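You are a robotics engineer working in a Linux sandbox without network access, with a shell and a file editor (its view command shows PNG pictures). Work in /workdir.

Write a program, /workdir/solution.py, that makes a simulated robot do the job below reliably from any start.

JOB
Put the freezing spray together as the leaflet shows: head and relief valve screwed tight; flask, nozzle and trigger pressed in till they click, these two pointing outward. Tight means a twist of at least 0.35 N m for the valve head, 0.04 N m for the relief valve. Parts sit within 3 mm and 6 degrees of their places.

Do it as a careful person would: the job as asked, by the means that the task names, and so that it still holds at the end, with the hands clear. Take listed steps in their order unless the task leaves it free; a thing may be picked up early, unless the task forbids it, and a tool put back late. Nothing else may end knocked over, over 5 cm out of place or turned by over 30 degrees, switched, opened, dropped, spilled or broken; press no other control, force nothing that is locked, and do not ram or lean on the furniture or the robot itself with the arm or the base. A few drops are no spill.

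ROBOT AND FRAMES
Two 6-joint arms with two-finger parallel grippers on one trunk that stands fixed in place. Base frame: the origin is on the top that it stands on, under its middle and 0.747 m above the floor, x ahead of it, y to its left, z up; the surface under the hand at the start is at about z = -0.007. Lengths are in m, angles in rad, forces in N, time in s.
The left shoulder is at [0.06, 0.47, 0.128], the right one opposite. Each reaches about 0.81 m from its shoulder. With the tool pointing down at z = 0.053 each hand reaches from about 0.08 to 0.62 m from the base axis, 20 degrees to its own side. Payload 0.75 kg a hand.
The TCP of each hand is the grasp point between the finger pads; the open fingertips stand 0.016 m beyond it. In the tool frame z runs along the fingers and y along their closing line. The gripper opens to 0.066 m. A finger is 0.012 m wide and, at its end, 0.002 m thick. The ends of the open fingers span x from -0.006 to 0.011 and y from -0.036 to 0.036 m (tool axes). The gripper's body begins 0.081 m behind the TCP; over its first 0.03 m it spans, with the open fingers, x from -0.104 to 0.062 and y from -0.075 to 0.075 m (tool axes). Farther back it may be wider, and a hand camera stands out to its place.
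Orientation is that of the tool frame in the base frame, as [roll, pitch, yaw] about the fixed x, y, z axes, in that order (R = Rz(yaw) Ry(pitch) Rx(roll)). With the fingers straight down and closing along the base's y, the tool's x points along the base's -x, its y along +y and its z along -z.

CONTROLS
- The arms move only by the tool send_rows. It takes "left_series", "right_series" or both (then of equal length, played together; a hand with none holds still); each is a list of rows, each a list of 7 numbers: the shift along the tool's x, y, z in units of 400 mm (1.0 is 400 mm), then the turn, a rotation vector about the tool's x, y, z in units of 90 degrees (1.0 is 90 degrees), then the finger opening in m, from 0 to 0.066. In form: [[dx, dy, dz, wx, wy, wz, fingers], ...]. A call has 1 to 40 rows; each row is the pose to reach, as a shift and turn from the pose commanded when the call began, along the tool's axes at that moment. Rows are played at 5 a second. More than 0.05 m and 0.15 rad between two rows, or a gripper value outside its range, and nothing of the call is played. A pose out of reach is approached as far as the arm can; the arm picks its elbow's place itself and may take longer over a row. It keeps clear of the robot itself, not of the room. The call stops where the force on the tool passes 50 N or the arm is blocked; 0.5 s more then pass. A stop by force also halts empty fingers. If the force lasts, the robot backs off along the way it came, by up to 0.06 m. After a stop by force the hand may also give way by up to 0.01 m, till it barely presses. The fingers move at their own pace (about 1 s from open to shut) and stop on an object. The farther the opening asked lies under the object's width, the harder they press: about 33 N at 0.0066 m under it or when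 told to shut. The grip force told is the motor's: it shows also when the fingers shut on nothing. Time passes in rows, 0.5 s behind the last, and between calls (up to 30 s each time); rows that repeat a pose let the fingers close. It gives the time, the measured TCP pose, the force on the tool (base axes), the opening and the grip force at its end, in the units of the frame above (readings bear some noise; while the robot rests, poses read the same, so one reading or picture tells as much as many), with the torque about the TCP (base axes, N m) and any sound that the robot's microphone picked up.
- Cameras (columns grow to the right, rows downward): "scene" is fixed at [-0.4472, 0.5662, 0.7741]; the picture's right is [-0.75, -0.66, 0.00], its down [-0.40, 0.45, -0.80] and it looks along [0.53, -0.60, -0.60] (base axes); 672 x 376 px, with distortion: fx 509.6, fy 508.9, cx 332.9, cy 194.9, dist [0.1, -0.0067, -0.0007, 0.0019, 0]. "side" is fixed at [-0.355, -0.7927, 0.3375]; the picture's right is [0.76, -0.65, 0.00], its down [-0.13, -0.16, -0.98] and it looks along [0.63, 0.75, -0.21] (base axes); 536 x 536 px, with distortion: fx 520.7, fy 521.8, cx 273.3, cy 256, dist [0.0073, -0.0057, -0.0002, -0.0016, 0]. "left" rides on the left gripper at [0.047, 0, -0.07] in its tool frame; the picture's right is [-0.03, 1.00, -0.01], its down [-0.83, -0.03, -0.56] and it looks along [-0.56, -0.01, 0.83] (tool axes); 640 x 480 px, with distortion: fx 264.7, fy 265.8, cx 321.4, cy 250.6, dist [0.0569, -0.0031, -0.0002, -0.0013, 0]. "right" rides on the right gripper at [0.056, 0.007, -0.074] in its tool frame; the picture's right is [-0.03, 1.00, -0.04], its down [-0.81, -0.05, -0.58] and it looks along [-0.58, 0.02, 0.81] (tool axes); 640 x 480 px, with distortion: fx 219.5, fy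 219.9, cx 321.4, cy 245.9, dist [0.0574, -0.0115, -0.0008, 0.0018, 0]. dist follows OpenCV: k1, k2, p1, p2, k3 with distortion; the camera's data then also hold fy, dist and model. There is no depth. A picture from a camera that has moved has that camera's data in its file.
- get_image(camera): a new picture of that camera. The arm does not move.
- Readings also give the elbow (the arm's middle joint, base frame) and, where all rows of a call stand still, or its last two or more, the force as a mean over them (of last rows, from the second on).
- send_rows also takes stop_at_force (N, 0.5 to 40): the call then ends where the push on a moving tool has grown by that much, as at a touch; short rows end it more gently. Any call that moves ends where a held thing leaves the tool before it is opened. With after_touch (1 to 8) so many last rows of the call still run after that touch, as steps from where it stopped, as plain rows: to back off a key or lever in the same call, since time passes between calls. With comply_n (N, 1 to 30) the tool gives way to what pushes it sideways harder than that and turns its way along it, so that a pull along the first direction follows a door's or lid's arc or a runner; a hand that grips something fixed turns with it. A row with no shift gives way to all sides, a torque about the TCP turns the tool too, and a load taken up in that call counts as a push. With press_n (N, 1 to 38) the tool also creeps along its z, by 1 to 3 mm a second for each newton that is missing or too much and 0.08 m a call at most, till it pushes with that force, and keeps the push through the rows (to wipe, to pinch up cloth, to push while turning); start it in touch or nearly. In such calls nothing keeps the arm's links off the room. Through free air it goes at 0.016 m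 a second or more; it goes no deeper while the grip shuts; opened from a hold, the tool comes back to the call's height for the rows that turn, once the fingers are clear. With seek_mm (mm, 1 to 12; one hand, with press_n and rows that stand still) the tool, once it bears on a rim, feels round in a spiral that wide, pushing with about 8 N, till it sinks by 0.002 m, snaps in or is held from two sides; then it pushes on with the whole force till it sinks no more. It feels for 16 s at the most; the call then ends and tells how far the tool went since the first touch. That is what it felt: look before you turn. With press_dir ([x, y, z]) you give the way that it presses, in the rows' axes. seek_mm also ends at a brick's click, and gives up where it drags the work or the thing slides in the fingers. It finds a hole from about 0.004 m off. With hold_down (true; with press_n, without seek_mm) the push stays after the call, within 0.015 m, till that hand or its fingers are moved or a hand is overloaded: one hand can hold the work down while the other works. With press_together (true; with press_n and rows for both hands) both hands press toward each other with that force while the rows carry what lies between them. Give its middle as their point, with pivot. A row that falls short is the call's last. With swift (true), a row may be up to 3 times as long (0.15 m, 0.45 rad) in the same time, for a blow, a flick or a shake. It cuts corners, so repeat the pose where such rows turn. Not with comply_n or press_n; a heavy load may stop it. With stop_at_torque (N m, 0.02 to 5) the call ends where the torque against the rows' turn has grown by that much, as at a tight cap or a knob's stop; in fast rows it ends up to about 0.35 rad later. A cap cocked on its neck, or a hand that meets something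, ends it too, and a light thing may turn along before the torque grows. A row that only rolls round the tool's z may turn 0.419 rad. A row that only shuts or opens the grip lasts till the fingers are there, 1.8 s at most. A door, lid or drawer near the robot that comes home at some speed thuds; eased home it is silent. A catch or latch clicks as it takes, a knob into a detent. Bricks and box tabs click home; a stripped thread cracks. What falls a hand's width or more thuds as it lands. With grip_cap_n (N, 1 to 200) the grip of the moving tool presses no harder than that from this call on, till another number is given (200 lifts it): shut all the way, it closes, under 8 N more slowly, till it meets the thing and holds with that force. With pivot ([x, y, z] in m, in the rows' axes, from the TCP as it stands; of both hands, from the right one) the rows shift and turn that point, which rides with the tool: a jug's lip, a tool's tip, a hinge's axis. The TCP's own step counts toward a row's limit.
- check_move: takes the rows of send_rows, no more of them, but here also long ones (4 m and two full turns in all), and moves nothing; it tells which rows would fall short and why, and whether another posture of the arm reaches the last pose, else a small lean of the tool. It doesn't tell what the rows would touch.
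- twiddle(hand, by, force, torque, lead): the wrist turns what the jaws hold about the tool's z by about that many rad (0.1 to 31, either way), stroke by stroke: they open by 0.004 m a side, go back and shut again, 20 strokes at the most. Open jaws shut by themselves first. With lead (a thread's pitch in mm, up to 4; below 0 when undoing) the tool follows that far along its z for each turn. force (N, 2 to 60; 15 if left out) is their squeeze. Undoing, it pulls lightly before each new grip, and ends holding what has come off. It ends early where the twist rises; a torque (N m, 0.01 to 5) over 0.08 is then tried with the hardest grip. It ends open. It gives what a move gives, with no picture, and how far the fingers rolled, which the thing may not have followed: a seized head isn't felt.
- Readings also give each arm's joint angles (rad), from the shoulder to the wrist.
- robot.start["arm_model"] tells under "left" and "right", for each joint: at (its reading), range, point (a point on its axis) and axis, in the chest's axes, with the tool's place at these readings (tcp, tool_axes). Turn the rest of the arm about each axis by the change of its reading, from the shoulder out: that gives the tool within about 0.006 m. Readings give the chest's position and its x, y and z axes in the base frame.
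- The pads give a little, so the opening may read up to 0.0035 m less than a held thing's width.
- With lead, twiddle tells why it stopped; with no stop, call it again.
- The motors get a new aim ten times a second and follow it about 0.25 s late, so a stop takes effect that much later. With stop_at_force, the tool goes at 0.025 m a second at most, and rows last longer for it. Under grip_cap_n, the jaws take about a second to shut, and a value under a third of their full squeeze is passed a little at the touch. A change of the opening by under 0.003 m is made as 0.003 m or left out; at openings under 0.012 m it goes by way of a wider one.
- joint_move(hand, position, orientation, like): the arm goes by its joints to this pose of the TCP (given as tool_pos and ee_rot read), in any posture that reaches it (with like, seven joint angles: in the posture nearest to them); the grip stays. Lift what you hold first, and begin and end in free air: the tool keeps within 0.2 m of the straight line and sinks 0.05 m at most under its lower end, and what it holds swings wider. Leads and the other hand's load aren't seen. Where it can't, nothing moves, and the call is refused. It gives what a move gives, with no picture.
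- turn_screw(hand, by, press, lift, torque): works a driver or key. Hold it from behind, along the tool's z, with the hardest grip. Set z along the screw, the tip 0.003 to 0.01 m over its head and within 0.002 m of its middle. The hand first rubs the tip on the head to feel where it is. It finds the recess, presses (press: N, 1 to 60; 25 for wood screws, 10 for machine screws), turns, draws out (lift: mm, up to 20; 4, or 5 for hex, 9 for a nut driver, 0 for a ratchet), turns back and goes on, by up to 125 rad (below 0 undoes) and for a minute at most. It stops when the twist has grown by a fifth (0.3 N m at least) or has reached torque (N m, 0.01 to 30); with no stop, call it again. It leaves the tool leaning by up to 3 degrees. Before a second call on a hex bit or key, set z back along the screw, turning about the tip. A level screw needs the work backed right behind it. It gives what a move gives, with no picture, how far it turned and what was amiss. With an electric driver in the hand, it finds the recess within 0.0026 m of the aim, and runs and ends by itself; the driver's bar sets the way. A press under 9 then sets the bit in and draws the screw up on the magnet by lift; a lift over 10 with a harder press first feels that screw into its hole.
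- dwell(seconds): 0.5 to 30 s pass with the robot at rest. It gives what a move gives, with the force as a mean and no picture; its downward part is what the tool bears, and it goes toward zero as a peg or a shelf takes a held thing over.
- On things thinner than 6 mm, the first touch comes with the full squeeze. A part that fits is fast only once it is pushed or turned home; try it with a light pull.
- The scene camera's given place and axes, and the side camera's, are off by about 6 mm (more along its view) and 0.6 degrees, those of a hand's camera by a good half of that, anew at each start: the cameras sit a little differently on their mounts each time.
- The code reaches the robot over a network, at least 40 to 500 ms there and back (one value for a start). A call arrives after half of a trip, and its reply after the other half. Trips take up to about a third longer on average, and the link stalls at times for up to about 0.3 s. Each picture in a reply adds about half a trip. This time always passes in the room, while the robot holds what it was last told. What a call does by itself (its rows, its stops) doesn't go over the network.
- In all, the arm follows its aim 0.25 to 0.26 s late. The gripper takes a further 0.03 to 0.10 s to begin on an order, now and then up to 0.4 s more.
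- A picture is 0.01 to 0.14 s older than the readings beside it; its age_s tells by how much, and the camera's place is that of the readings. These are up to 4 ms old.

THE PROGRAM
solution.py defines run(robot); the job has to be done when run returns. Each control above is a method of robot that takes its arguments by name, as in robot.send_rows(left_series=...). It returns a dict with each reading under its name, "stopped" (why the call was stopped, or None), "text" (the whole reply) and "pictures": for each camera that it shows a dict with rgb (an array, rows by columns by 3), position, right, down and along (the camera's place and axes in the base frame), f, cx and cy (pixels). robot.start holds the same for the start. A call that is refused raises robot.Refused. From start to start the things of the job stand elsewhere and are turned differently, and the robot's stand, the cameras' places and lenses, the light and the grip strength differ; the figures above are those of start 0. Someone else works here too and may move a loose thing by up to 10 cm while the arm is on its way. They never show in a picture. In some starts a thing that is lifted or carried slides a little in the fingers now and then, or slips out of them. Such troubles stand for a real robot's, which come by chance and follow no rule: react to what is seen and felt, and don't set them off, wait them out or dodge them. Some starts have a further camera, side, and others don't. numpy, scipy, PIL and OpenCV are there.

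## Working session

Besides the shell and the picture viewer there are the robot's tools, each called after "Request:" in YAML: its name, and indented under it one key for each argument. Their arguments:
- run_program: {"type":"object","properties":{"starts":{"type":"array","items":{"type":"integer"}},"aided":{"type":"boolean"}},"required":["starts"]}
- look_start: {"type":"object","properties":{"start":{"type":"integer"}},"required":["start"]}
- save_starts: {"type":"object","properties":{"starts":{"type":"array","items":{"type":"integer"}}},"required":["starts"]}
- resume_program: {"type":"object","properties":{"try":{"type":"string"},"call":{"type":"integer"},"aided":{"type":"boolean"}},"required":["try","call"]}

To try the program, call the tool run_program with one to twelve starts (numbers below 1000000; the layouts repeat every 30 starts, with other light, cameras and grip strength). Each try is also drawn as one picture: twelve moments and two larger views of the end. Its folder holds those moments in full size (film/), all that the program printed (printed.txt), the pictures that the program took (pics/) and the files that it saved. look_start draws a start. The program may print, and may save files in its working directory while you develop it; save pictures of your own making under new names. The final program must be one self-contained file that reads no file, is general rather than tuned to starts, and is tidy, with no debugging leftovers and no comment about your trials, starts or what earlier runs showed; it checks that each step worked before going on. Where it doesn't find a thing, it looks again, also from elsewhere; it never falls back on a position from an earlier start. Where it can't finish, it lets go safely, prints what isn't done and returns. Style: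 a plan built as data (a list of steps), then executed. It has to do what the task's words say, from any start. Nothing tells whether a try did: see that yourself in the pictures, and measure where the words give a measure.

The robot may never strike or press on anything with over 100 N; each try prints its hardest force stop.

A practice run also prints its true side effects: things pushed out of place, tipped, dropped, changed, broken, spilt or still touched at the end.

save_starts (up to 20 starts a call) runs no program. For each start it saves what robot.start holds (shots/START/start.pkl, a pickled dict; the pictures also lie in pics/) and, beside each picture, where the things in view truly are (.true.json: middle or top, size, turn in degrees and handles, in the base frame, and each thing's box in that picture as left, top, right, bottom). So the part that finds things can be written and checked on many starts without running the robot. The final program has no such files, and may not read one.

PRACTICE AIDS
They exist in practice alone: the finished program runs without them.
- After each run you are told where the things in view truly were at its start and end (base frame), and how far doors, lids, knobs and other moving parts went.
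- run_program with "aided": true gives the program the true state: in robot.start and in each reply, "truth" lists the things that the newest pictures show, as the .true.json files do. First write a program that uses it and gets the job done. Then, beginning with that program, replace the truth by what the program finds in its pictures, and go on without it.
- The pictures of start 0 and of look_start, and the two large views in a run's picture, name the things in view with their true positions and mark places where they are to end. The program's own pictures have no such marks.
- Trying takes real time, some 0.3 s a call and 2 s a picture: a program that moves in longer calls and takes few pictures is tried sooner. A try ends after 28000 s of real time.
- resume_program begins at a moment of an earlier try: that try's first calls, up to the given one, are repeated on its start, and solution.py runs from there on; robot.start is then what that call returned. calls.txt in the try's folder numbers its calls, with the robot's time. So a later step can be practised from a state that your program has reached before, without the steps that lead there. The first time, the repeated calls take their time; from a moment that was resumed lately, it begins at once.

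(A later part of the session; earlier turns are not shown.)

```bash
cd /workdir && ls lib && wc -l lib/*.py && cat lib/i_handling.py
```

```text
a_geometry.py
b_solids.py
c_shapes.py
d_pictures.py
e_belief.py
f_fitting.py
g_world.py
h_arm.py
i_handling.py
j_job.py
   105 lib/a_geometry.py
   157 lib/b_solids.py
    82 lib/c_shapes.py
   146 lib/d_pictures.py
   178 lib/e_belief.py
   112 lib/f_fitting.py
   273 lib/g_world.py
   184 lib/h_arm.py
   668 lib/i_handling.py
   489 lib/j_job.py
  2394 total


# ---------------------------------------------------------------- handling the parts

@dataclass(frozen=True)
class Part:
    """Where a part goes and how it is held; lengths in mm."""

    on: str              # what carries it in the end
    seat: tuple          # its place on that
    entry: float         # how far over its place it begins to engage
    bears: float         # if it stops higher over its place than this, it has caught on an edge
    tips: float          # how high on it the fingertips take hold
    width: float         # how far they are open then
    room: float = 16     # how much wider they come to it; less, inside a soft, round part
    grip: float = 0      # the opening that they are told, to take hold
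    lean: float = 0      # how far the hand leans, for room or for reach
    thread: float = 0    # how far over its place it rests until it is screwed down
    clicks: bool = False
    ledge: tuple = None  # the finger opening and height at which it can be pushed from above


PARTS = {
    "foot": Part("spot", (0, 0, 0), 5, 8, 13, 32.5, room=-14, grip=40),
    "flask": Part("foot", (0, 0, 8), 18, 5, 107, 33.7, clicks=True, ledge=(37, 104.9)),
    "sleeve": Part("flask", (0, 0, 17.9), 109, 5, 53, 55.3),
    "ring": Part("flask", (0, 0, 104.9), 29, 5, -6, 39, room=18, grip=39),
    "tube": Part("flask", (0, 0, 34.3), 93, 4, 99.5, 12.8, lean=12 * DEG),
    "head": Part("flask", (0, 0, 109.2), 32, 12, 13, 51.2, thread=7.5),
    "valve": Part("head", (0, 0, 36.5), 9, 5.7, 15, 17, thread=3.2),
    "trigger": Part("head", (-PEG_OFFSET, 0, 38.2), 11, 7, 5, 13.8, clicks=True, ledge=(0, 22)),
    "nozzle": Part("head", (PEG_OFFSET, 0, 38.2), 11, 7, 23.5, 5.4, clicks=True, ledge=(8, 20.8)),
}

ON_PEGS = ("nozzle", "trigger")
# A push on a peg tends to tip the spray and to turn its head back under the part. So the push
# leans inward and clockwise, and the part is held a little anticlockwise.
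PEG_LEAN, PEG_LEAD = np.array([-1.5, -2.5, 0]) * MM, 1 * DEG
# How far beside its rest a part only balances on an edge of the stand, in mm.
BALANCING = {"tube": (14, 45), "nozzle": (4, 22), "trigger": (11, 25)}
AROUND = np.array([rot(angle * DEG * Z) @ X for angle in range(0, 360, 4)])
FEELERS = [(0, 0), (0, 0), (1.3, 0), (-1.3, 0), (0, 1.3), (0, -1.3)]
PARKED = (0.18, 0.38, 0.22)
ROUNDS = ([PARKED, (0.18, 0.28, 0.22), (0.18, 0.18, 0.22), (0.18, 0.08, 0.22)],
          [(0.28, 0.42, 0.29), (0.28, 0.3, 0.29), (0.28, 0.14, 0.29), (0.08, 0.22, 0.22),
           (0.08, 0.31, 0.22)])
SEARCH_ORDER = ("foot", "ring", "valve", "stand", "head", "tube", "nozzle", "trigger", "sleeve",
                "flask")


@dataclass(frozen=True)
class Berth:
    """A place to lower a part into: on what, where on that, and by which things it is seen."""

    carrier: Node
    local: np.ndarray
    marks: list

    @property
    def pose(self):
        return self.carrier.pose @ self.local


class Handler:
    """Finds, takes, carries and seats parts."""

    def __init__(self, robot):
        self.robot, self.reply = robot, robot.start
        self.world = World(robot.start)
        self.things = self.world.things
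        self.arms = [Arm(self, side) for side in self.world.tools]
        self.spot = Node(self.world.belief, self.world.table)
        self.mounted = []
        self.steadying = None
        self.source, self.gripped, self.shown = None, 0.0, 0.0
        self.misses = []
        self.clicked = self.popped = False
        self.ring_tint = 0.0

    def call(self, control, **arguments):
        try:
            self.reply = getattr(self.robot, control)(**arguments)
        except self.robot.Refused as refusal:
            raise Setback(f"a move was refused: {refusal}") from refusal
        self.world.read(self.reply)
        self.listen(str(self.reply.get("heard")))
        return self.reply

    def listen(self, heard):
        """Once the flask has popped out of the foot, the next click is that of the flask."""
        for sound in re.findall("pop|snap|click", heard):
            self.clicked |= sound != "pop" and not self.popped
            self.popped = sound == "pop"

    def anchor(self, *arms):
        """Give arms known aims again. One that rests on the sleeve aims where it stands."""
        for arm in arms or self.arms:
            arm.aim = arm.tool.joints
            if arm is not self.steadying or arm.fingers:
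                with suppress(Setback):
                    arm.anchor()

    def load(self, arm):
        return next((thing for thing in self.things.values() if thing.parent is arm.tool), None)

    def carrier(self, name):
        return self.things.get(PARTS[name].on, self.spot)

    def apart(self, one, other):
        """How far two things are from each other, if their places are known."""
        one, other = self.things[one], self.things[other]
        return norm((one.pose - other.pose)[:2, 3]) if one.parent and other.parent else np.inf

    def off_rest(self, name):
        """How far a part lies from its rest, in mm along the stand's axes."""
        stand = self.world.body(self.things["stand"])
        return stand.local(self.things[name].pose[:3, 3]) - RESTS.get(name, 0)

    def seat(self, name, over=0.0):
        """A part's place on its carrier, pointing outward."""
        place = PARTS[name].seat
        return turned(frame((place + over * Z) * self.world.mm), bearing(place))

    def hand_at(self, pose, height, yaw, lean=0.0):
        """The hand facing yaw, with its fingertips so many mm up the axis of a pose."""
        axes = pointing(yaw - bearing(pose[:3, 0]), lean)
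        return pose @ frame(height * self.world.mm * Z, axes) @ frame(-TIPS)

    # Looking

    def look(self, arm, *names):
        """Take a picture, and tell for each thing how far it shows where it is believed to be."""
        view = arm.view()
        return {name: self.world.observe(self.things[name], view, 0.2) for name in names}

    def review(self, arm, wanted):
        """Check the loose things in sight, search for any that moved, and tell if one shows."""
        view, seen = arm.view(), []
        for name in SEARCH_ORDER:
            thing = self.things[name]
            if thing.parent is self.world.table or name == wanted:
                thing.loosen(spread([1, 1, 0], [0, 0, 0 if thing.round else 1]))
                merit = self.world.observe(thing, view, 0.25 if name == wanted else 0.5)
                if merit > 0 or (merit < -0.15 or name == wanted) and self.locate([name], [view]):
                    seen.append(name)
        return wanted in seen

    def unsettle(self, shift=1.0):
        """The spray may have slid and turned, and its soft foot gives under the holding hand."""
        sag = 1.5 if self.steadying else 0
        self.things["foot"].loosen(spread([shift, shift, sag], [sag / 5, sag / 5, 0]))
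        if "head" in self.mounted:
            self.things["head"].loosen(spread(0, [0, 0, 1.5]))

    def lose(self, name):
        self.things[name].parent = None
        raise Setback(f"the {name} is not where it was")

    def lost(self):
        return [name for name in SEARCH_ORDER if not self.things[name].parent]

    def locate(self, names, views):
        names = [name for name in names if not self.locate_on_carrier(name, views)]
        found = [self.world.locate(self.things[name], views) for name in names]
        for thing in (self.things[name] for name in ("ring", "valve") if name in names):
            if thing.parent and self.things["stand"].parent:
                floor = self.world.floor_under(thing.pose, thing.shape.points)
                thing.tie(frame(floor * self.world.mm * Z), spread([np.inf, np.inf, 0.5], np.inf))
        self.world.read(self.reply)
        return all(found)

    def locate_on_carrier(self, name, views):
        """Search for a part over its place, where it may have been left or have caught."""
        if name == "stand" or PARTS[name].on not in self.mounted:
            return False
        thing, carrier = self.things[name], self.carrier(name)
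        span = spread([5, 5, 7], [15, 15, 0 if thing.round else 16])
        seats = product({name, "nozzle"} if name == "trigger" else {name},
                        np.arange(0, min(PARTS[name].entry, 25), 10))
        places = [pose for seat in seats
                  for pose in all_turns(carrier.pose @ self.seat(*seat), 1 if thing.round else 12)]
        return self.world.search(thing, views, carrier, places, span, span / 2)

    def find(self, *names):
        """Look over the table with the free hands, then from elsewhere, till these are found."""
        for stations in ROUNDS:
            views = []
            for arm in self.arms:
                if arm is not self.steadying and not self.load(arm):
                    self.make_way(arm)
                    arm.fingers = WIDE_OPEN
                    for station in stations:
                        self.travel(arm, arm.station(*station))
                        views.append(arm.view())
            self.locate(self.lost(), views)
            for name in set(names) & set(self.lost()) & set(SIDE_HOLDS):
                if self.mounted or stations is ROUNDS[-1]:
                    self.world.locate_fallen(self.things[name], views)
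                    self.world.read(self.reply)
            missing = [name for name in names if not self.things[name].parent]
            if not missing:
                return
        raise Setback("not found: " + ", ".join(missing))

    # Moving

    def travel(self, arm, goal):
        """Take the hand and its load to a goal, or over it, on a taut line over everything."""
        start, load, count = arm.pose, self.load(arm), 36
        relief = self.world.relief(arm.tool, load)
        bodies = [arm.tool.body(), arm.tool.body(opening=arm.fingers)]
        bodies += [self.world.body(load)] if load else []
        points = apply(inverse(start), np.vstack([b.world(b.shape.points) for b in bodies]))
        swing = (arm.swing(goal) - arm.swing(start)) * np.r_[0, 0, 0, Z] * (start[2, 2] < -0.7)
        way, routes = twist_between(start, nudged(goal, -swing)), []
        for pace in (1, 3, 1 / 3):
            poses = [nudged(nudged(start, way * share), swing * share ** pace)
                     for share in np.linspace(0, 1, count + 1)]
            heights = [pose[2, 3] + max(relief.lack(apply(pose, points), 0.016).max() + 0.012, 0)
                       for pose in poses]
            routes.append((max(heights) + 0.02 * (pace != 1), poses, np.array(heights)))
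        _, poses, heights = min(routes, key=lambda route: route[0])
        corners = sorted(ConvexHull([*enumerate(heights), (0, -1), (count, -1)]).vertices)[:-2]
        route = [shifted(poses[i], (np.interp(i, corners, heights[corners]) - poses[i][2, 3]) * Z)
                 for i in sorted({*corners, *range(0, count, 9)})]
        if route[0][2, 3] > start[2, 3] + 0.002:
            arm.move(route[0], step=0.012)
        arm.move(*route[1:])

    def arrive(self, arm, goal):
        """Travel to a goal in free air and renew the arm's aim, which drifts call by call."""
        self.travel(arm, arm.within_reach(goal))
        with suppress(Setback):
            arm.anchor()

    def make_way(self, arm):
        for other in self.arms:
            if other is not arm and other is not self.steadying:
                self.park(other)

    def parked(self, arm):
        return norm((arm.pose - arm.station(*PARKED))[:3, 3]) < 0.03

    def park(self, arm):
        if not self.parked(arm):
            self.travel(arm, arm.station(*PARKED))

    def roomiest(self, arm, name, poses, sequel=None):
        """Of some poses of the hand on a part, the one with most room that is not far swung.

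        A sequel tells where the hand then has to go from each; it needs room there too.
        """
        relief = self.world.relief(arm.tool, self.things[name])
        hand = arm.tool.body(opening=self.gape(name)).shape.points * MM

        def crowding(pose):
            if arm.tool.joints_for(pose) is None:
                return np.inf
            return sum(ramp(relief.lack(apply(pose, hand), margin), -margin, 0).sum()
                       * (0.004 / margin) ** 2 for margin in (0.004, 0.01, 0.024))

        def cost(pose):
            tried = sum(norm(twist_between(pose, miss) / spread(12, 25)) < 1
                        for miss in self.misses)
            later = crowding(sequel(pose)) if sequel else 0
            about_turn = norm((pose - arm.pose)[:2, 3]) < 0.03 and pose[:3, 0] @ arm.pose[:3, 0] < 0
            return crowding(pose) + arm.strain(pose) + 3 * tried + 2 * about_turn + later

        return min(poses, key=cost)

    # Taking

    def width(self, name):
        width = SIDE_HOLDS[name][2] if self.things[name].crosswise else PARTS[name].width
        return width * self.world.mm

    def gape(self, name):
        room = 12 if self.things[name].crosswise else PARTS[name].room
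        return min(self.width(name) + room * self.world.mm, WIDE_OPEN)

    def side_grasp(self, arm, name):
        """The hand's pose on a fallen part, in the part's frame."""
        (middle, line, width), back = SIDE_HOLDS[name], inverse(self.things[name].pose)
        across = unit(np.cross(line, back[:3, 2]))
        spins = (0,) if width < 10 else (-20, 0, 20)
        leans = (16,) if name == "tube" else (-12, 0, 16)
        poses = []
        for way, spin, lean in product((1, -1), spins, leans):
            axes = (rot(spin * DEG * line) @ rot(-lean * DEG * across)
                    @ np.c_[way * line, way * across, np.cross(line, across)])
            tips = (middle + (3.5 + width / 7) * axes[:, 2]) * self.world.mm
            poses.append(inverse(back) @ frame(tips, axes) @ frame(-TIPS))
        return back @ self.roomiest(
            arm, name, poses, lambda pose: self.perch(arm, name, back @ pose).pose @ back @ pose)

    def rolled(self, pose):
        """Poses into which leaning fingers can roll the nozzle about its barrel."""
        barrel = frame(32.4 * self.world.mm * Z)
        return [pose @ barrel @ frame(0 * Z, rot(roll * DEG * X)) @ inverse(barrel)
                for roll in (-30, -20, 20, 30)]

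    def grasp(self, arm, name):
        """The hand's pose on a part, in the part's frame."""
        part, thing, mm = PARTS[name], self.things[name], self.world.mm
        if thing.crosswise:
            return self.side_grasp(arm, name)
        stand, middle, tips = self.things["stand"], thing.pose, part.tips
        off_rest = self.off_rest(name)
        yaws = arm.inward + np.arange(-150, 151, 15) * DEG
< truncated lines 332-400 >
...ing, 0.0
        self.check_hold(arm, name)
        arm.move(shifted(arm.pose, 0.025 * Z), step=0.008)
        if name == "ring" and apply(grasp, TIPS)[2] < -0.003:
            arm.grip(35 * self.world.mm)  # flattened sides keep the ring from swivelling
        self.check_hold(arm, name)
        self.misses = []

    def check_hold(self, arm, name, *others):
        """See how a part lies in the fingers now, for it may have slid; tell how others show."""
        view = arm.view()
        fit = self.world.fit(self.things[name], view)
        # The same sight again would add only its errors.
        if not (fit and self.shown > 0 and fit.support > 0.38 + self.shown and fit.surprise < 1.5):
            self.follow_slide(self.things[name], view)
        if (self.shown > 0 or self.shown == 0 and name != "ring") and self.holds(arm, name):
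            return {other: self.world.observe(self.things[other], view, 0.2) for other in others}
        if name == "ring" or not self.holds(arm, name):
            self.things[name].parent = None
            arm.grip(self.gape(name))
        raise Setback(f"the {name} does not show in the fingers")

    def follow_slide(self, thing, view):
        for slide in (spread([0.6, 0.2, 0.7], [0.4, 1.5, 0.4]), spread([3, 0.5, 4], [1, 13, 2])):
            thing.loosen(slide, TIPS)
            if thing.name == "ring":
                self.world.choose_shape(thing, view, OVAL_RINGS)
            fit = self.world.fit(thing, view)
            if not fit or fit.support > 0.5 + max(self.shown - 0.12, 0):
                break
        self.shown = self.world.observe(thing, view, 0.2)

    def holds(self, arm, name):
        """Whether a part is still in the fingers; the limp ring does not show in their opening."""
        if name == "ring":
            return self.things[name].local[2, 3] < TIPS[2] + 0.006
        return self.gripped / 3 < arm.tool.opening < self.gripped + 0.004

    # Seating

    def holding(self, name, berth, over, aside=(0, 0)):
        """The hand's pose that has the part in it so many mm over a berth."""
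        place = shifted(berth.local, np.r_[aside, over] * self.world.mm)
        return berth.carrier.pose @ place @ inverse(self.things[name].local)

    def best_turn(self, arm, name, berth, yaw=None):
        """A berth turned to suit the hand, or to have it face a yaw, if the part may be turned."""
        if name in ON_PEGS:
            return berth
        held = self.things[name].local
        poses = [pose @ inverse(held) for pose in all_turns(berth.pose, 36)]
        best = (self.roomiest(arm, name, poses) if yaw is None else
                max(poses, key=lambda pose: pose[:3, 1] @ pointing(yaw)[:, 1]))
        return replace(berth, local=inverse(berth.carrier.pose) @ best @ held)

    def place(self, arm, name, yaw=None):
        """Carry the held part over its place and lower it till it bears or clicks."""
        part, on_peg = PARTS[name], name in ON_PEGS
        berth = Berth(self.carrier(name), turned(self.seat(name), PEG_LEAD * on_peg), self.mounted)
        berth = self.best_turn(arm, name, berth, yaw)
        self.size_up(arm, name, self.holding(name, berth, part.entry + 14))
        self.hover(arm, name, berth)
        if name == "ring":
            self.drop_ring(arm, berth)
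            return
        height = self.lower(arm, name, berth, part.thread)
        if part.clicks:
            self.press(arm, height * self.world.mm, berth.pose[:3, :3] @ PEG_LEAN * on_peg)

    def put_on_rest(self, arm, name):
        thing, stand, table = self.things[name], self.things["stand"], self.world.table
        berth = Berth(stand, frame(np.multiply(RESTS[name], self.world.mm)), ["stand"])
        berth = self.best_turn(arm, name, berth)
        stand.loosen(spread([1, 1, 0], [0, 0, 0.5]))
        self.hover(arm, name, berth)
        self.lower(arm, name, berth, 3)
        arm.grip(self.gape(name))
        thing.put(table, inverse(table.pose) @ berth.pose, spread([2, 2, 1], [3, 3, 5]))
        arm.move(shifted(arm.pose, 0.035 * Z), step=0.008)
        if self.look(arm, name)[name] < 0:
            self.lose(name)

    def hover(self, arm, name, berth):
        entry = PARTS[name].entry
        self.travel(arm, self.holding(name, berth, entry + 14))
        self.check_hold(arm, name, *berth.marks)
        arm.settle(self.holding(name, berth, entry + 6), self.things[name].local[:3, 3], ROUGH)
        self.check_hold(arm, name, *berth.marks)

    def lower(self, arm, name, berth, stop):
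        """Feel the held part down to so many mm over a berth; tell how high it then is."""
        thing, height = self.things[name], PARTS[name].entry
        for aside in FEELERS:
            arm.settle(self.holding(name, berth, height + 3, aside), thing.local[:3, 3],
                       ROUGH if name == "foot" else FINE)
            height = stop + self.sink(arm, self.holding(name, berth, stop, aside)) / self.world.mm
            if thing.crosswise:  # held so, it tips in the fingers rather than stop the hand
                self.check_hold(arm, name, *berth.marks)
                height = (thing.pose - berth.pose)[2, 3] / self.world.mm - 1
            if self.clicked or height < PARTS[name].bears:
                return height
            arm.creep(shifted(arm.pose, 0.004 * Z))
            self.unsettle()
            self.check_hold(arm, name, *berth.marks)
        raise Setback(f"the {name} caught on its way in")

    def drop_ring(self, arm, berth):
        hand = arm.tool.body(self.holding("ring", berth, 0))
        flask = self.world.body(self.things["flask"])
        tips = flask.local(hand.world(hand.shape.points))[:, 2].min()
        arm.settle(self.holding("ring", berth, RIM + 2 - tips), self.things["ring"].local[:3, 3],
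                   spread(0.7, 1.5))
        arm.roll(0, 49 * self.world.mm)
        # Should it cling to the fingers, it comes off round the neck.
        arm.move(self.holding("ring", berth, 11), step=0.008)
        arm.roll(0, WIDE_OPEN)

    def perch(self, arm, name, grasp):
        """Where on its carrier a part can be left by a hand that holds it from the side."""
        carrier = self.carrier(name).pose
        outward = bearing(carrier[:3, 3] - arm.tool.shoulder) - bearing(carrier[:3, 0])
        yaw = outward - arm.sign * 18 * DEG - bearing(grasp[:3, 2])  # askew, the wrist stays bent
        seat = self.seat("nozzle" if name == "trigger" and np.cos(yaw) > 0 else name)
        return Berth(self.carrier(name), turned(frame(seat[:3, 3]), yaw), self.mounted)

    def stand_up(self, arm, name):
        """Turn a part that was picked up lying upright, and leave it loosely on its carrier."""
        part, thing, aloft = PARTS[name], self.things[name], arm.station(0.2, 0.3, 0.3)
        self.size_up(arm, name, self.hand_at(self.things["foot"].pose, 200, arm.inward))
        self.travel(arm, aloft)
        self.check_hold(arm, name)
        berth = self.perch(arm, name, inverse(thing.local))
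        level = self.holding(name, berth, 0) @ frame(-0.04 * Z)
        level[2, 3] = 0.34
        arm.change_posture(level)
        try:
            self.travel(arm, self.holding(name, berth, part.entry + 40) @ frame(-0.02 * Z))
            self.check_hold(arm, name, *berth.marks)
            self.hover(arm, name, berth)
            self.lower(arm, name, berth, 8.5 if name in ON_PEGS else part.thread)
            self.let_go(arm, name)
            thing.put(thing.parent, shifted(berth.local, 0.002 * Z), spread([1, 1, 3], [3, 3, 6]))
            arm.move(arm.pose @ frame(-0.04 * Z), step=0.007)
        finally:
            self.travel(arm, level)
            arm.change_posture(aloft)

    def ring_hook(self, arm):
        """Look whether the ring hangs on the neck's rim, and tell toward which side."""
        ring, flask = self.things["ring"], self.things["flask"]
        self.set_on("ring", 0)
        unseen, view = self.inspect(arm, "ring"), arm.view()
        rim = view.colours(self.world.body(flask).world(13.6 * AROUND + RIM * Z))
        covered = view.picture.likeness("orange", rim)
        lying = (ring.local - self.seat("ring"))[2, 3] < 0.005
        if covered.mean() > 0.06 and (unseen or lying):
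            return unit(flask.pose[:3, :3] @ (covered @ AROUND))
        if unseen and not self.locate_on_carrier("ring", [view]):
            self.lose("ring")
        if (ring.local - self.seat("ring"))[2, 3] < 0.005:
            top = view.colours(self.world.body(ring).world(20.4 * AROUND + 4.5 * Z))
            self.ring_tint = max(np.percentile(top @ ORANGE, 70), 15)
            return None
        return unit((flask.pose[:3, 3] - ring.pose[:3, 3] - 0.02 * ring.pose[:3, 2]) * [1, 1, 0])

    def unhook_ring(self, arm, side):
        """Brush the ring across the mouth and off the rim with the shut fingertips."""
        flask, yaw = self.things["flask"], arm.closing_along(side)
        self.travel(arm, self.hand_at(flask.pose, RIM + 18, yaw))
        self.look(arm, *self.mounted)
        arm.grip(0)
        for out, up in ((-10, 8), *product((-8, 0, 5, 11, 14, 17), [1.5])):
            arm.settle(shifted(self.hand_at(flask.pose, RIM + up, yaw), out * self.world.mm * side),
                       leeway=spread(0.7, 1))

    def size_up(self, arm, name, above):
        """Stop beside the way down, where the held part does not hide the spray, and look."""
        if not self.mounted:
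            return
        side = np.sign(above[:3, 1] @ [1, 0.7 * arm.sign, 0])
        for aside in ([0.02, 0.06 * side], [0.06, 0.04 * side]):
            self.travel(arm, arm.within_reach(shifted(above, above[:3, :2] @ aside * [1, 1, 0])))
            for stray in (1, 6):
                self.unsettle(stray)
                if max(self.check_hold(arm, name, *self.mounted).values()) > 0.15:
                    return
        if not self.steadying:
            self.things["foot"].parent = None
        raise Setback("the spray is not where it was")

    def sink(self, arm, goal):
        """Lower the hand in short steps till it bears; tell how far it is over the goal."""
        top = height = (arm.pose - goal)[2, 3]
        stalls = 0
        while height > -0.002 and stalls < (2 if height < 0.003 else 3) and not self.clicked:
            step = 0.01 if 0.014 < height < top - 0.03 else 0.003
            arm.creep(shifted(goal, (height - step) * Z), 3 * stalls)
            before, height = height, (arm.pose - goal)[2, 3]
            stalls = stalls + 1 if before - height < 0.001 else 0
        return height

    def press(self, arm, height, lean=0):
        """Press a part so high over its seat ever harder, till it clicks or the hand slips."""
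        start, bounds = arm.pose, [0.003, 0.003, max(height, 0) + 0.003]
        try:
            for force in range(12, 45, 4):
                slip = (arm.pose - start)[:3, 3]
                if self.clicked or norm(slip / bounds) > 1:
                    break
                arm.bear(force, (lean - 2 * slip)[:2])
        except Setback:
            arm.anchor()
        arm.bear(0)

    def let_go(self, arm, name):
        """Take the fingers off a part that is in its place."""
        arm.grip(self.gape(name))
        while abs(arm.tool.opening - arm.fingers) > 0.005 and arm.pose[2, 3] < 0.16:
            arm.grip(arm.tool.opening + 0.002)
            arm.creep(shifted(arm.pose, 0.003 * Z))
            arm.grip(self.gape(name))
        self.set_on(name, PARTS[name].thread)

    def set_on(self, name, over):
        """Believe a part to be about this far over its place."""
        thing, carrier = self.things[name], self.carrier(name)
        local = inverse(carrier.pose) @ thing.pose
        if name == "foot":
            thing.put(self.world.table, frame([*thing.pose[:2, 3], 0]), spread([3, 3, 0.3], 0))
        else:
            seat = turned(frame(self.seat(name, over)[:3, 3]), bearing(local[:3, 0]))
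            shift, turn = ([2, 2, 9], [9, 9, 0]) if name == "ring" else ([1, 1, 3], [1, 1, 4])
            thing.put(carrier, seat, spread(shift, turn))
            self.unsettle()

    def push_home(self, arm, name):
        """Push a part the rest of its way with the fingertips."""
        part, thing = PARTS[name], self.things[name]
        yaw, seat = arm.inward + arm.swing(arm.pose), self.seat(name)
        rise = max((thing.local - seat)[2, 3], 0) + 0.026
        goal = self.hand_at(thing.parent.pose @ seat, part.ledge[1], yaw)
        self.travel(arm, shifted(goal, rise * Z))
        thing.loosen(spread(0, [0, 0, 0 if thing.round else 5]))
        if self.look(arm, *self.mounted, name)[name] < -0.2:
            self.lose(name)
        arm.grip(part.ledge[0] * self.world.mm)
        goal = self.hand_at(thing.parent.pose @ seat, part.ledge[1], yaw)
        arm.settle(shifted(goal, (rise - 0.002 if part.ledge[0] else rise - 0.02) * Z))
        height = self.sink(arm, goal)
        if not thing.round:
            self.turn_outward(arm, name)
        self.press(arm, height)
        arm.move(shifted(arm.pose, 0.01 * Z), step=0.008)

    def turn_outward(self, arm, name):
        """Turn a part on its peg till it points outward; once it has clicked it no longer turns."""
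        thing = self.things[name]
        for _ in range(6):
            thing.loosen(spread([0.5, 0.5, 1], [2, 2, 5]))
            seen = self.look(arm, *self.mounted, name)[name] > 0
            error = twist_between(self.seat(name), thing.local)[5]
            if self.clicked or seen and abs(error) < 1.7 * DEG:
                return
            arm.roll(error, arm.fingers)
        raise Setback(f"the {name} does not point outward")

    def inspect(self, arm, *names):
        """Look at the spray from the side, if need be from several, till these parts show."""
        centre = self.things["foot"].pose[:3, 3]
        top = max(body.world(body.shape.points)[:, 2].max()
                  for body in (self.world.body(self.things[n]) for n in (*self.mounted, *names)))
        unseen = set(names)
        for swing in (0, 0.5, -0.3):
            yaw = bearing(centre - arm.tool.shoulder) - arm.sign * swing
            above = frame([*centre[:2], max(top + 0.03, 0.17)], pointing(yaw))
            self.travel(arm, above @ frame(0.09 * X))
            if arm.fingers < WIDE_OPEN:
                arm.grip(WIDE_OPEN)
            merits = self.look(arm, *dict.fromkeys([*self.mounted, *names]))
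            unseen -= {name for name in names if merits[name] > 0}
            if not unseen:
                break
        return unseen

    def misplaced(self, name, over=0.0):
        """Whether a part is seen farther from its place than it may be."""
        thing = self.things[name]
        miss = twist_between(self.seat(name, over), thing.local)
        middle = carried(miss[:, None], PARTS[name].tips * self.world.mm * Z)[:3, 0]
        turn = miss[3:] if name in ON_PEGS else turn_onto(Z, thing.local[:3, 2])
        return norm(middle) > 0.003 or norm(turn) > 6 * DEG
```

```bash
cd /workdir && cat lib/j_job.py
```

```text
# ---------------------------------------------------------------- the job

@dataclass(frozen=True)
class Thread:
    """How a part is screwed down."""

    pitch: float    # mm
    seated: float   # N m, the twists of two strokes together once it no longer runs freely
    tight: float    # the twist read once it is tight, with a margin for the wrist's friction
    push: float     # N, with which each hand bears down while it is tightened
    squeeze: float  # N, so that the fingers slip before the thread strips


THREADS = {"head": Thread(2, 0.4, 0.52, 12, 200), "valve": Thread(1, 0.22, 0.13, 5, 24)}
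RESTING_PUSH = 6


class Job(Handler):
    """The steps that the plan is made of. Each can be tried again after a setback."""

    def __init__(self, robot):
        super().__init__(robot)
        self.holder, self.worker = self.arms
        self.strokes = dict.fromkeys(THREADS, 0)
        self.ring_seated = False

    def survey(self):
        self.anchor()
        for arm in self.arms:
            back = frame([0.22, np.clip(arm.pose[1, 3], -0.4, 0.4), 0.24], arm.pose[:3, :3])
            arm.move(back, arm.station(*PARKED))
        self.find(*SEARCH_ORDER)
        side = self.things["stand"].pose[1, 3] - self.things["flask"].pose[1, 3]
        self.holder, self.worker = sorted(self.arms, key=lambda arm: arm.sign * side)

    def spot_costs(self, spots):
        """How ill spots suit the spray: far for an arm, or close to the trunk or to things."""
        relief = self.world.relief(None, self.things["foot"])
        points = np.c_[spots, np.full(len(spots), self.world.table.pose[2, 3])]
        holding = frame([0.13, 0, 0.07], pointing(self.holder.inward, 86 * DEG))
        trunk = (holding - self.holder.as_read(holding))[:2, 3]
        costs = ((spots[:, 0] - 0.14) / 0.06) ** 2
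        costs += 100 * ramp(norm(spots - trunk), 0.115, 0.09) ** 2
        for arm, easy in ((self.worker, 0.45), (self.holder, 0.47)):
            reach = norm(spots - arm.tool.shoulder[:2])
            costs += 11 * ramp(reach, easy, easy + 0.1) ** 2 + 60 * ramp(reach, 0.5, 0.56) ** 2
        for margin, weight in ((0.055, 100), (0.06, 2), (0.07, 1)):
            costs += weight * (relief.lack(points, margin) > 0.002)
        for low in (self.things[name] for name in ("ring", "valve", "head")):
            costs += 4 * bool(low.parent) * ramp(norm(spots - low.pose[:2, 3]), 0.125, 0.085)
        return costs

    def set_foot(self):
        """Stand the foot on a free spot that both hands reach well."""
        foot = self.things["foot"]
        if not foot.parent:
            self.find("foot")
        self.make_way(None)
        grid = product(np.arange(0.09, 0.252, 0.005), np.arange(-0.08, 0.082, 0.005))
        spots = np.array([foot.pose[:2, 3], *grid])
        costs = self.spot_costs(spots)
        if foot.parent is self.world.table and costs[0] < costs.min() + 1.1:
            self.mounted = ["foot"]
        else:
            self.spot.nominal = frame([*spots[costs.argmin()], 0])
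            self.mount("foot")

    def handiest(self, name):
        """The arm that holds a part, or else the one that takes it most easily."""
        thing = self.things[name]
        usual = None if name == "foot" else self.worker if name in RESTS else self.holder

        def ease(arm):
            strain = arm.strain(thing.pose @ self.grasp(arm, name))
            return 25 * arm.sign * thing.pose[1, 3] + 5 * (arm is usual) - min(strain, 1000)

        return max([arm for arm in self.arms if thing.parent is arm.tool] or self.arms, key=ease)

    def take(self, name):
        arm = self.handiest(name)
        if arm is self.steadying:
            self.release()
        self.make_way(arm)
        thing = self.things[name]
        in_foot = (name == "flask" and thing.parent is self.carrier(name)
                   and not self.misplaced(name, 2))
        if thing.parent is not arm.tool and not in_foot:
            self.pick(arm, name)
        return arm

    def fetch(self, name):
        """Have a part upright in a hand, wherever it has got to."""
        lost = [other for other in (name, "foot") if not self.things[other].parent]
        if lost:
            self.find(*lost)
        if self.things[name].crosswise:
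            self.stand_up(self.take(name), name)
        elif name in ON_PEGS and isinstance(self.things[name].parent, Tool):
            self.put_on_rest(self.take(name), name)  # held as it is, it has failed to go on
        if "head" in self.mounted and not self.steadying:
            self.steady()
        return self.take(name)

    def mount(self, name):
        part, arm = PARTS[name], self.fetch(name)
        if self.load(arm):
            self.place(arm, name)
            self.let_go(arm, name)
        if part.clicks and not self.clicked:
            self.push_home(arm, name)
        if not (part.clicks and self.clicked):
            if self.inspect(arm, name):
                self.things[name].parent = None
                raise Setback(f"the {name} does not show in its place")
            if part.clicks or name != "foot" and self.misplaced(name, part.thread):
                raise Setback(f"the {name} has not gone home")
        else:
            self.fasten(name)
            self.inspect(arm, name)
        self.mounted.append(name)

    def secure(self, name):
        """Put a part that only balances onto its rest, or taking the ring may shake it off."""
        thing, (low, high) = self.things[name], BALANCING[name]
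        balancing = thing.parent and low < norm(self.off_rest(name)[:2]) < high
        if isinstance(thing.parent, Tool) or balancing and not thing.crosswise:
            self.put_on_rest(self.take(name), name)

    def lay_ring(self):
        """Drop the ring over the neck, and see to it that it falls to the shoulder."""
        arm, ring = self.worker, self.things["ring"]
        if not ring.parent:
            self.find("ring")
        if ring.parent is not self.things["flask"]:
            self.place(self.fetch("ring"), "ring")
        for _ in range(4):
            side = self.ring_hook(arm)
            if side is None:
                self.mounted.append("ring")
                return
            self.unhook_ring(arm, side)
        raise Setback("the ring hangs on the neck")

    def fasten(self, name):
        """Believe a part to be home; on a peg it has some play."""
        thing, tilt = self.things[name], 2 if name in ON_PEGS else 0.4
        seat = turned(frame(self.seat(name)[:3, 3]), bearing(thing.local[:3, 0]))
        thing.tie(seat, spread([0.3, 0.3, 0.5], [tilt, tilt, np.inf]))

    def level_hand(self, back):
        """The holding hand level with the sleeve, this far back from it."""
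        centre = self.world.body(self.things["flask"]).world(73 * Z)
        yaw = bearing(centre - self.holder.tool.shoulder)
        return frame(centre, pointing(yaw, 86 * DEG)) @ frame(-back * Z)

    def steady(self):
        """Take the sleeve from the side and press it down, which keeps the flask from turning."""
        arm = self.holder
        if not self.steadying:
            self.make_way(None)
            arm.grip(WIDE_OPEN)
            arm.anchor(arm.joints_for(shifted(self.level_hand(0.11), 0.13 * Z)))
            self.steadying = arm
            arm.move(self.level_hand(0.07))
            self.look(arm, *self.mounted)
            arm.settle(self.level_hand(0.055), leeway=FAIR)
            self.look(arm, *self.mounted)
        arm.move(self.level_hand(0), step=0.01)
        arm.settle(self.level_hand(0), leeway=FAIR)
        arm.grip(0)
        if abs(arm.tool.opening - PARTS["sleeve"].width * self.world.mm) > 0.005:
            self.release()
            raise Setback("the fingers missed the sleeve")
        arm.stand = arm.tool.joints
        arm.bear(RESTING_PUSH)
        self.unsettle(1.5)

    def renew_hold(self):
        """Take the sleeve anew once the holding hand has slid down it, toward the table."""
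        arm = self.holder
        if arm.stand is not None and arm.tool.jacobian[2] @ (arm.stand - arm.tool.joints) > 0.011:
            arm.stand = None
            arm.roll(0, WIDE_OPEN)
        if arm.stand is None:
            self.steady()

    def release(self):
        arm = self.steadying
        if arm:
            arm.stand = None
            arm.roll(0, WIDE_OPEN)
            for back in (0, 0.005, 0.02, 0.045, 0.08):
                arm.settle(shifted(self.level_hand(back), -0.005 * Z), leeway=ROUGH)
            arm.move(shifted(self.level_hand(0.11), 0.13 * Z))
            arm.anchor(arm.joints_for(arm.station(*PARKED)))
            self.steadying = None

    def stroke_start(self):
        """Quarter turns from this yaw keep the working hand's camera off the holding hand."""
        return (45 + 25 * self.worker.sign) * DEG

    def over_axis(self, name, yaw, clear=0.0):
        """The working hand with its own axis on that of a mounted part."""
        return self.hand_at(self.things[name].pose, PARTS[name].tips + clear, yaw) @ frame(TIPS * X)

    def come_over(self, name, yaw):
        """Bring the open working hand down round a mounted part."""
        arm = self.worker
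        arm.fingers = self.gape(name)
        self.arrive(arm, self.over_axis(name, yaw, 55))
        self.things[name].loosen(spread([0.5, 0.5, 1], [0.5, 0.5, 3]))
        self.look(arm, *self.mounted)
        arm.settle(self.over_axis(name, yaw, 35), leeway=FAIR)
        self.look(arm, *self.mounted)
        arm.move(self.over_axis(name, yaw, 2), step=0.01)

    def line_up(self, name, yaw):
        """Swing the opened fingers back round a mounted part, and centre them on it."""
        arm = self.worker
        if not arm.fingers:
            arm.roll(wrap(arm.inward + arm.swing(arm.pose) - yaw), self.gape(name), grip_cap_n=200)
        self.renew_hold()
        if self.popped:
            self.catch_flask(yaw)
        self.unsettle()
        self.things["head"].loosen(spread(0.2, [0, 0, 5]))
        self.things[name].loosen(spread([0, 0, 0.3], 0))
        if self.look(arm, *self.mounted)[name] < -0.1 and self.strokes[name] < 6:
            self.mounted.remove(name)
            self.strokes[name] = 0
            self.lose(name)
        arm.settle(self.over_axis(name, yaw), leeway=spread([1.2, 1.2, 1.5], 1.3))

    def catch_flask(self, yaw):
        """The holding hand's push may pop the foot off the flask; press it in again by the head."""
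        arm, start = self.worker, self.worker.pose
        arm.grip(WIDE_OPEN)
        arm.settle(self.over_axis("head", yaw), leeway=FAIR)
        arm.grip(0, grip_cap_n=200)
        self.clicked = self.popped = False
        self.press(arm, 0.005)
        self.popped |= not self.clicked
        arm.grip(WIDE_OPEN)
        arm.move(start, step=0.01)

    def turn(self, name, angle):
        """Grip a part, turn it clockwise, and tell the twist that it then takes."""
        arm = self.worker
        arm.roll(angle, 0, grip_cap_n=THREADS[name].squeeze)
        if abs(arm.tool.opening - PARTS[name].width * self.world.mm) > 0.0045:
            raise Setback(f"the fingers missed the {name}")
        self.things[name].nominal = turned(self.things[name].nominal, -angle)
        return arm.reading("wrist_torque")[2]

    def screw(self, name):
        """Run a part down by quarter turns, more warily toward the end, and tighten it."""
        thing, thread, yaw = self.things[name], THREADS[name], self.stroke_start()
        if name in self.mounted:
            self.come_over(name, yaw)
        else:
            self.place(self.fetch(name), name, yaw)
            self.let_go(self.worker, name)
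            self.mounted.append(name)
        twists = [0.0]
        for stroke in range(19):
            self.line_up(name, yaw)
            self.strokes[name] += 1
            parts = 1 if self.strokes[name] < 10 else 3
            for _ in range(parts):
                twists.append(self.turn(name, np.pi / 2 / parts))
                if sum(twists[-2:]) > thread.seated:
                    break
            lead = min(thread.pitch / 4 * MM, (thing.local - self.seat(name))[2, 3])
            thing.nominal = shifted(thing.nominal, -lead * Z)
            if (sum(twists[-2:]) > thread.seated or stroke > 15) and self.tighten(name, yaw):
                thing.loosen(spread([0.5, 0.5, 2], [1, 1, 0]))
                self.fasten(name)
                return
        raise Setback(f"the {name} does not come tight")

    @contextmanager
    def pressed(self, name, yaw):
        """Grip a part and bear down with both hands, so that the flask does not turn along."""
        self.line_up(name, yaw)
        self.turn(name, 0)
        self.worker.bear(THREADS[name].push)
        self.holder.bear(max(THREADS[name].push, RESTING_PUSH))
        yield
        self.holder.bear(RESTING_PUSH)
        self.worker.grip(self.gape(name), grip_cap_n=200)
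        self.renew_hold()

    def tighten(self, name, yaw, ease=0.0):
        """Turn a seated part in small steps, maybe after easing it, and tell if it is tight."""
        with self.pressed(name, yaw):
            if ease:
                self.turn(name, -ease)
                self.turn(name, ease - 8 * DEG)
            tight = any(self.turn(name, 2 * DEG) > THREADS[name].tight for _ in range(20))
        return tight and not self.popped

    def slacken(self, name):
        """Back a tight part off by half a turn."""
        thing, yaw = self.things[name], self.stroke_start() - np.pi / 2
        self.come_over(name, yaw)
        with self.pressed(name, yaw):
            self.turn(name, -np.pi / 2)
        self.line_up(name, yaw)
        self.turn(name, -np.pi / 2)
        self.worker.grip(self.gape(name))
        thing.nominal = shifted(thing.nominal, THREADS[name].pitch / 2 * MM * Z)

    def ring_bulge(self, swing):
        """Look at a quarter of the ring, and tell what it adds to the ring's offset, in mm."""
        arm, head = self.worker, self.things["head"]
        yaw = arm.inward + arm.sign * swing * DEG
        self.travel(arm, self.hand_at(head.pose, 58, yaw) @ frame(0.025 * X))
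        self.unsettle()
        view = arm.view()
        self.world.observe(head, view)
        ways = np.array([rot((yaw + angle * DEG) * Z) @ -X for angle in range(-44, 45, 2)])
        band = ways[:, None] * np.arange(22, 31, 0.25)[:, None] - 3 * Z
        tints = cv2.blur(view.colours(head.pose[:3, 3] + band * self.world.mm) @ ORANGE, (1, 3))
        widths = 0.25 * ramp(tints / self.ring_tint, 0.1, 1).sum(1)
        # Where the ring shows at all, it is already 2.5 mm out.
        return (2.5 * ramp(widths, 0.1, 0.5) + widths) @ ways / 90

    def ring_offset(self):
        """How far the ring is off centre at the least, by what shows of it under the head."""
        for offset in accumulate(map(self.ring_bulge, (150, 60, -30, -120))):
            if norm(offset) > 1.8:
                break
        return norm(offset)

    def seat_ring(self):
        """The head's last turn may drag the ring out; then ease the head and tighten it anew.

        Now and then it is backed off farther, for the ring may be caught under its edge.
        """
        ease = 55 * DEG
        for allowed, farther in zip(np.linspace(1.25, 1.8, 21), cycle([False, False, True])):
            self.ring_seated = self.ring_offset() < allowed
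            if self.ring_seated:
                return
            if farther:
                self.slacken("head")
            else:
                self.come_over("head", self.stroke_start() - ease)
            if farther or not self.tighten("head", self.stroke_start() - ease, ease):
                self.screw("head")

    def sight_pegs(self):
        """See how the head is turned; from one side the relief valve may hide a peg."""
        arm, head = self.worker, self.things["head"]
        for yaw in self.stroke_start() - np.array([0, 60, 30]) * DEG:
            self.travel(arm, arm.within_reach(self.over_axis("head", yaw, 60)))
            self.unsettle(1.5)
            if self.world.search(head, [arm.view()], head.parent, all_turns(head.pose),
                                 spread([3, 3, 0], [0, 0, 16]), spread([2, 2, 1], [1, 1, 10])):
                self.fasten("head")
                return
        raise Setback("the pegs do not show")

    def face(self):
        """Turn the whole spray by its head, so that the pegs stand clear of the holding hand."""
        arm, head, yaw = self.worker, self.things["head"], self.stroke_start()
        facing = bearing(-self.grasp(arm, "nozzle")[:3, 0])
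        on_nozzle = self.hand_at(self.seat("nozzle"), PARTS["nozzle"].tips, facing)
        for _ in range(4):
            self.sight_pegs()
            angle = (bearing(head.pose[:3, 0]) - bearing(self.holder.pose[:3, 1]) + 0.4) % np.pi
            angle = min(angle - 0.4, angle - 0.4 + np.pi,
                        key=lambda turn: turn + arm.strain(turned(head.pose, -turn) @ on_nozzle))
            if angle < 0.4:
                return
            self.come_over("head", yaw)
            self.holder.bear(0)
            strokes = int(angle / 1.75) + 1
            for _ in range(strokes):
                self.line_up("head", yaw)
                self.turn("head", angle / strokes)
            arm.grip(WIDE_OPEN)
            self.holder.bear(RESTING_PUSH)
        raise Setback("the spray does not turn")

    def snug(self):
        """Make sure that pressing on the pegs has not loosened the head."""
        axis = self.things["head"].pose[:3, 0]
        yaw = bearing(axis * np.sign(axis[0]))
        self.come_over("head", yaw)
        if not self.tighten("head", yaw):
            raise Setback("the head does not come tight")

    def finish(self):
        self.park(self.worker)
        self.release()
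        self.unsettle(1.5)
        names = ("head", "valve", "trigger", "nozzle")
        unseen = self.inspect(self.worker, *names)
        self.park(self.worker)
        amiss = [name for name in names if name in unseen or self.misplaced(name)]
        amiss += [] if self.ring_seated else ["ring"]
        if amiss:
            raise Setback("not seen in place: " + ", ".join(amiss))

    def recover(self):
        """After a setback, bring the hands up into free air and look for what is lost."""
        for arm in self.arms:
            if arm is self.steadying and not arm.fingers:
                arm.bear(RESTING_PUSH)
            if arm is self.steadying or self.parked(arm):
                continue
            load = self.load(arm)
            if load and not self.holds(arm, load.name):
                load.parent = None
            if not self.load(arm):
                wider = 0 if arm.fingers else 0.012
                arm.grip(max(arm.fingers, arm.tool.opening + wider), grip_cap_n=200)
            self.travel(arm, shifted(arm.pose, max(0.17 - arm.pose[2, 3], 0.01) * Z))
            if self.lost():
                arm.grip(arm.fingers if self.load(arm) else WIDE_OPEN)
                self.locate(self.lost(), [arm.view()])

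    def give_up(self):
        """Put back what is held, and take the hands away."""
        for arm in self.arms:
            load = self.load(arm)
            if load:
                goal = self.source @ inverse(load.local)
                self.travel(arm, shifted(goal, (0.11 if load.name == "tube" else 0.03) * Z))
                self.sink(arm, goal)
                arm.grip(self.gape(load.name))
                load.put(self.world.table, inverse(self.world.table.pose) @ load.pose, ROUGH)
        self.make_way(None)
        self.release()


PLAN = [
    ("find the parts", Job.survey),
    ("stand the foot where both hands reach it", Job.set_foot),
    ("press the flask into the foot", Job.mount, "flask"),
    ("slide the sleeve over the flask", Job.mount, "sleeve"),
    ("make sure of the dip tube on the stand", Job.secure, "tube"),
    ("make sure of the nozzle on the stand", Job.secure, "nozzle"),
    ("make sure of the trigger on the stand", Job.secure, "trigger"),
    ("lay the seal ring round the neck", Job.lay_ring),
    ("hang the dip tube into the flask", Job.mount, "tube"),
    ("set the valve head on the neck", Job.mount, "head"),
    ("hold the spray steady", Job.steady),
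    ("screw the valve head tight", Job.screw, "head"),
    ("see that the head has not squeezed the seal ring out", Job.seat_ring),
    ("screw the relief valve on tight", Job.screw, "valve"),
    ("turn the pegs clear of the holding hand", Job.face),
    ("press the trigger on, pointing outward", Job.mount, "trigger"),
    ("press the nozzle on, pointing outward", Job.mount, "nozzle"),
    ("check that the valve head is still tight", Job.snug),
    ("clear the hands and check the spray", Job.finish),
]
TRIES = 6


def attempt(job, action, *arguments):
    """Carry out an action; tell what went wrong, if anything did."""
    try:
        action(job, *arguments)
    except Setback as setback:
        return str(setback)
    return None


def execute(job, plan):
    for number, (title, *step) in enumerate(plan):
        for _ in range(TRIES):
            trouble = attempt(job, *step)
            if not trouble:
                break
            print(f"Setback ({title}): {trouble}")
            attempt(job, Job.recover)
        else:
            attempt(job, Job.give_up)
            print("Not done: " + "; ".join(title for title, *_ in plan[number:]))
            return
    print("The spray is put together.")


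def run(robot):
    execute(Job(robot), PLAN)
```

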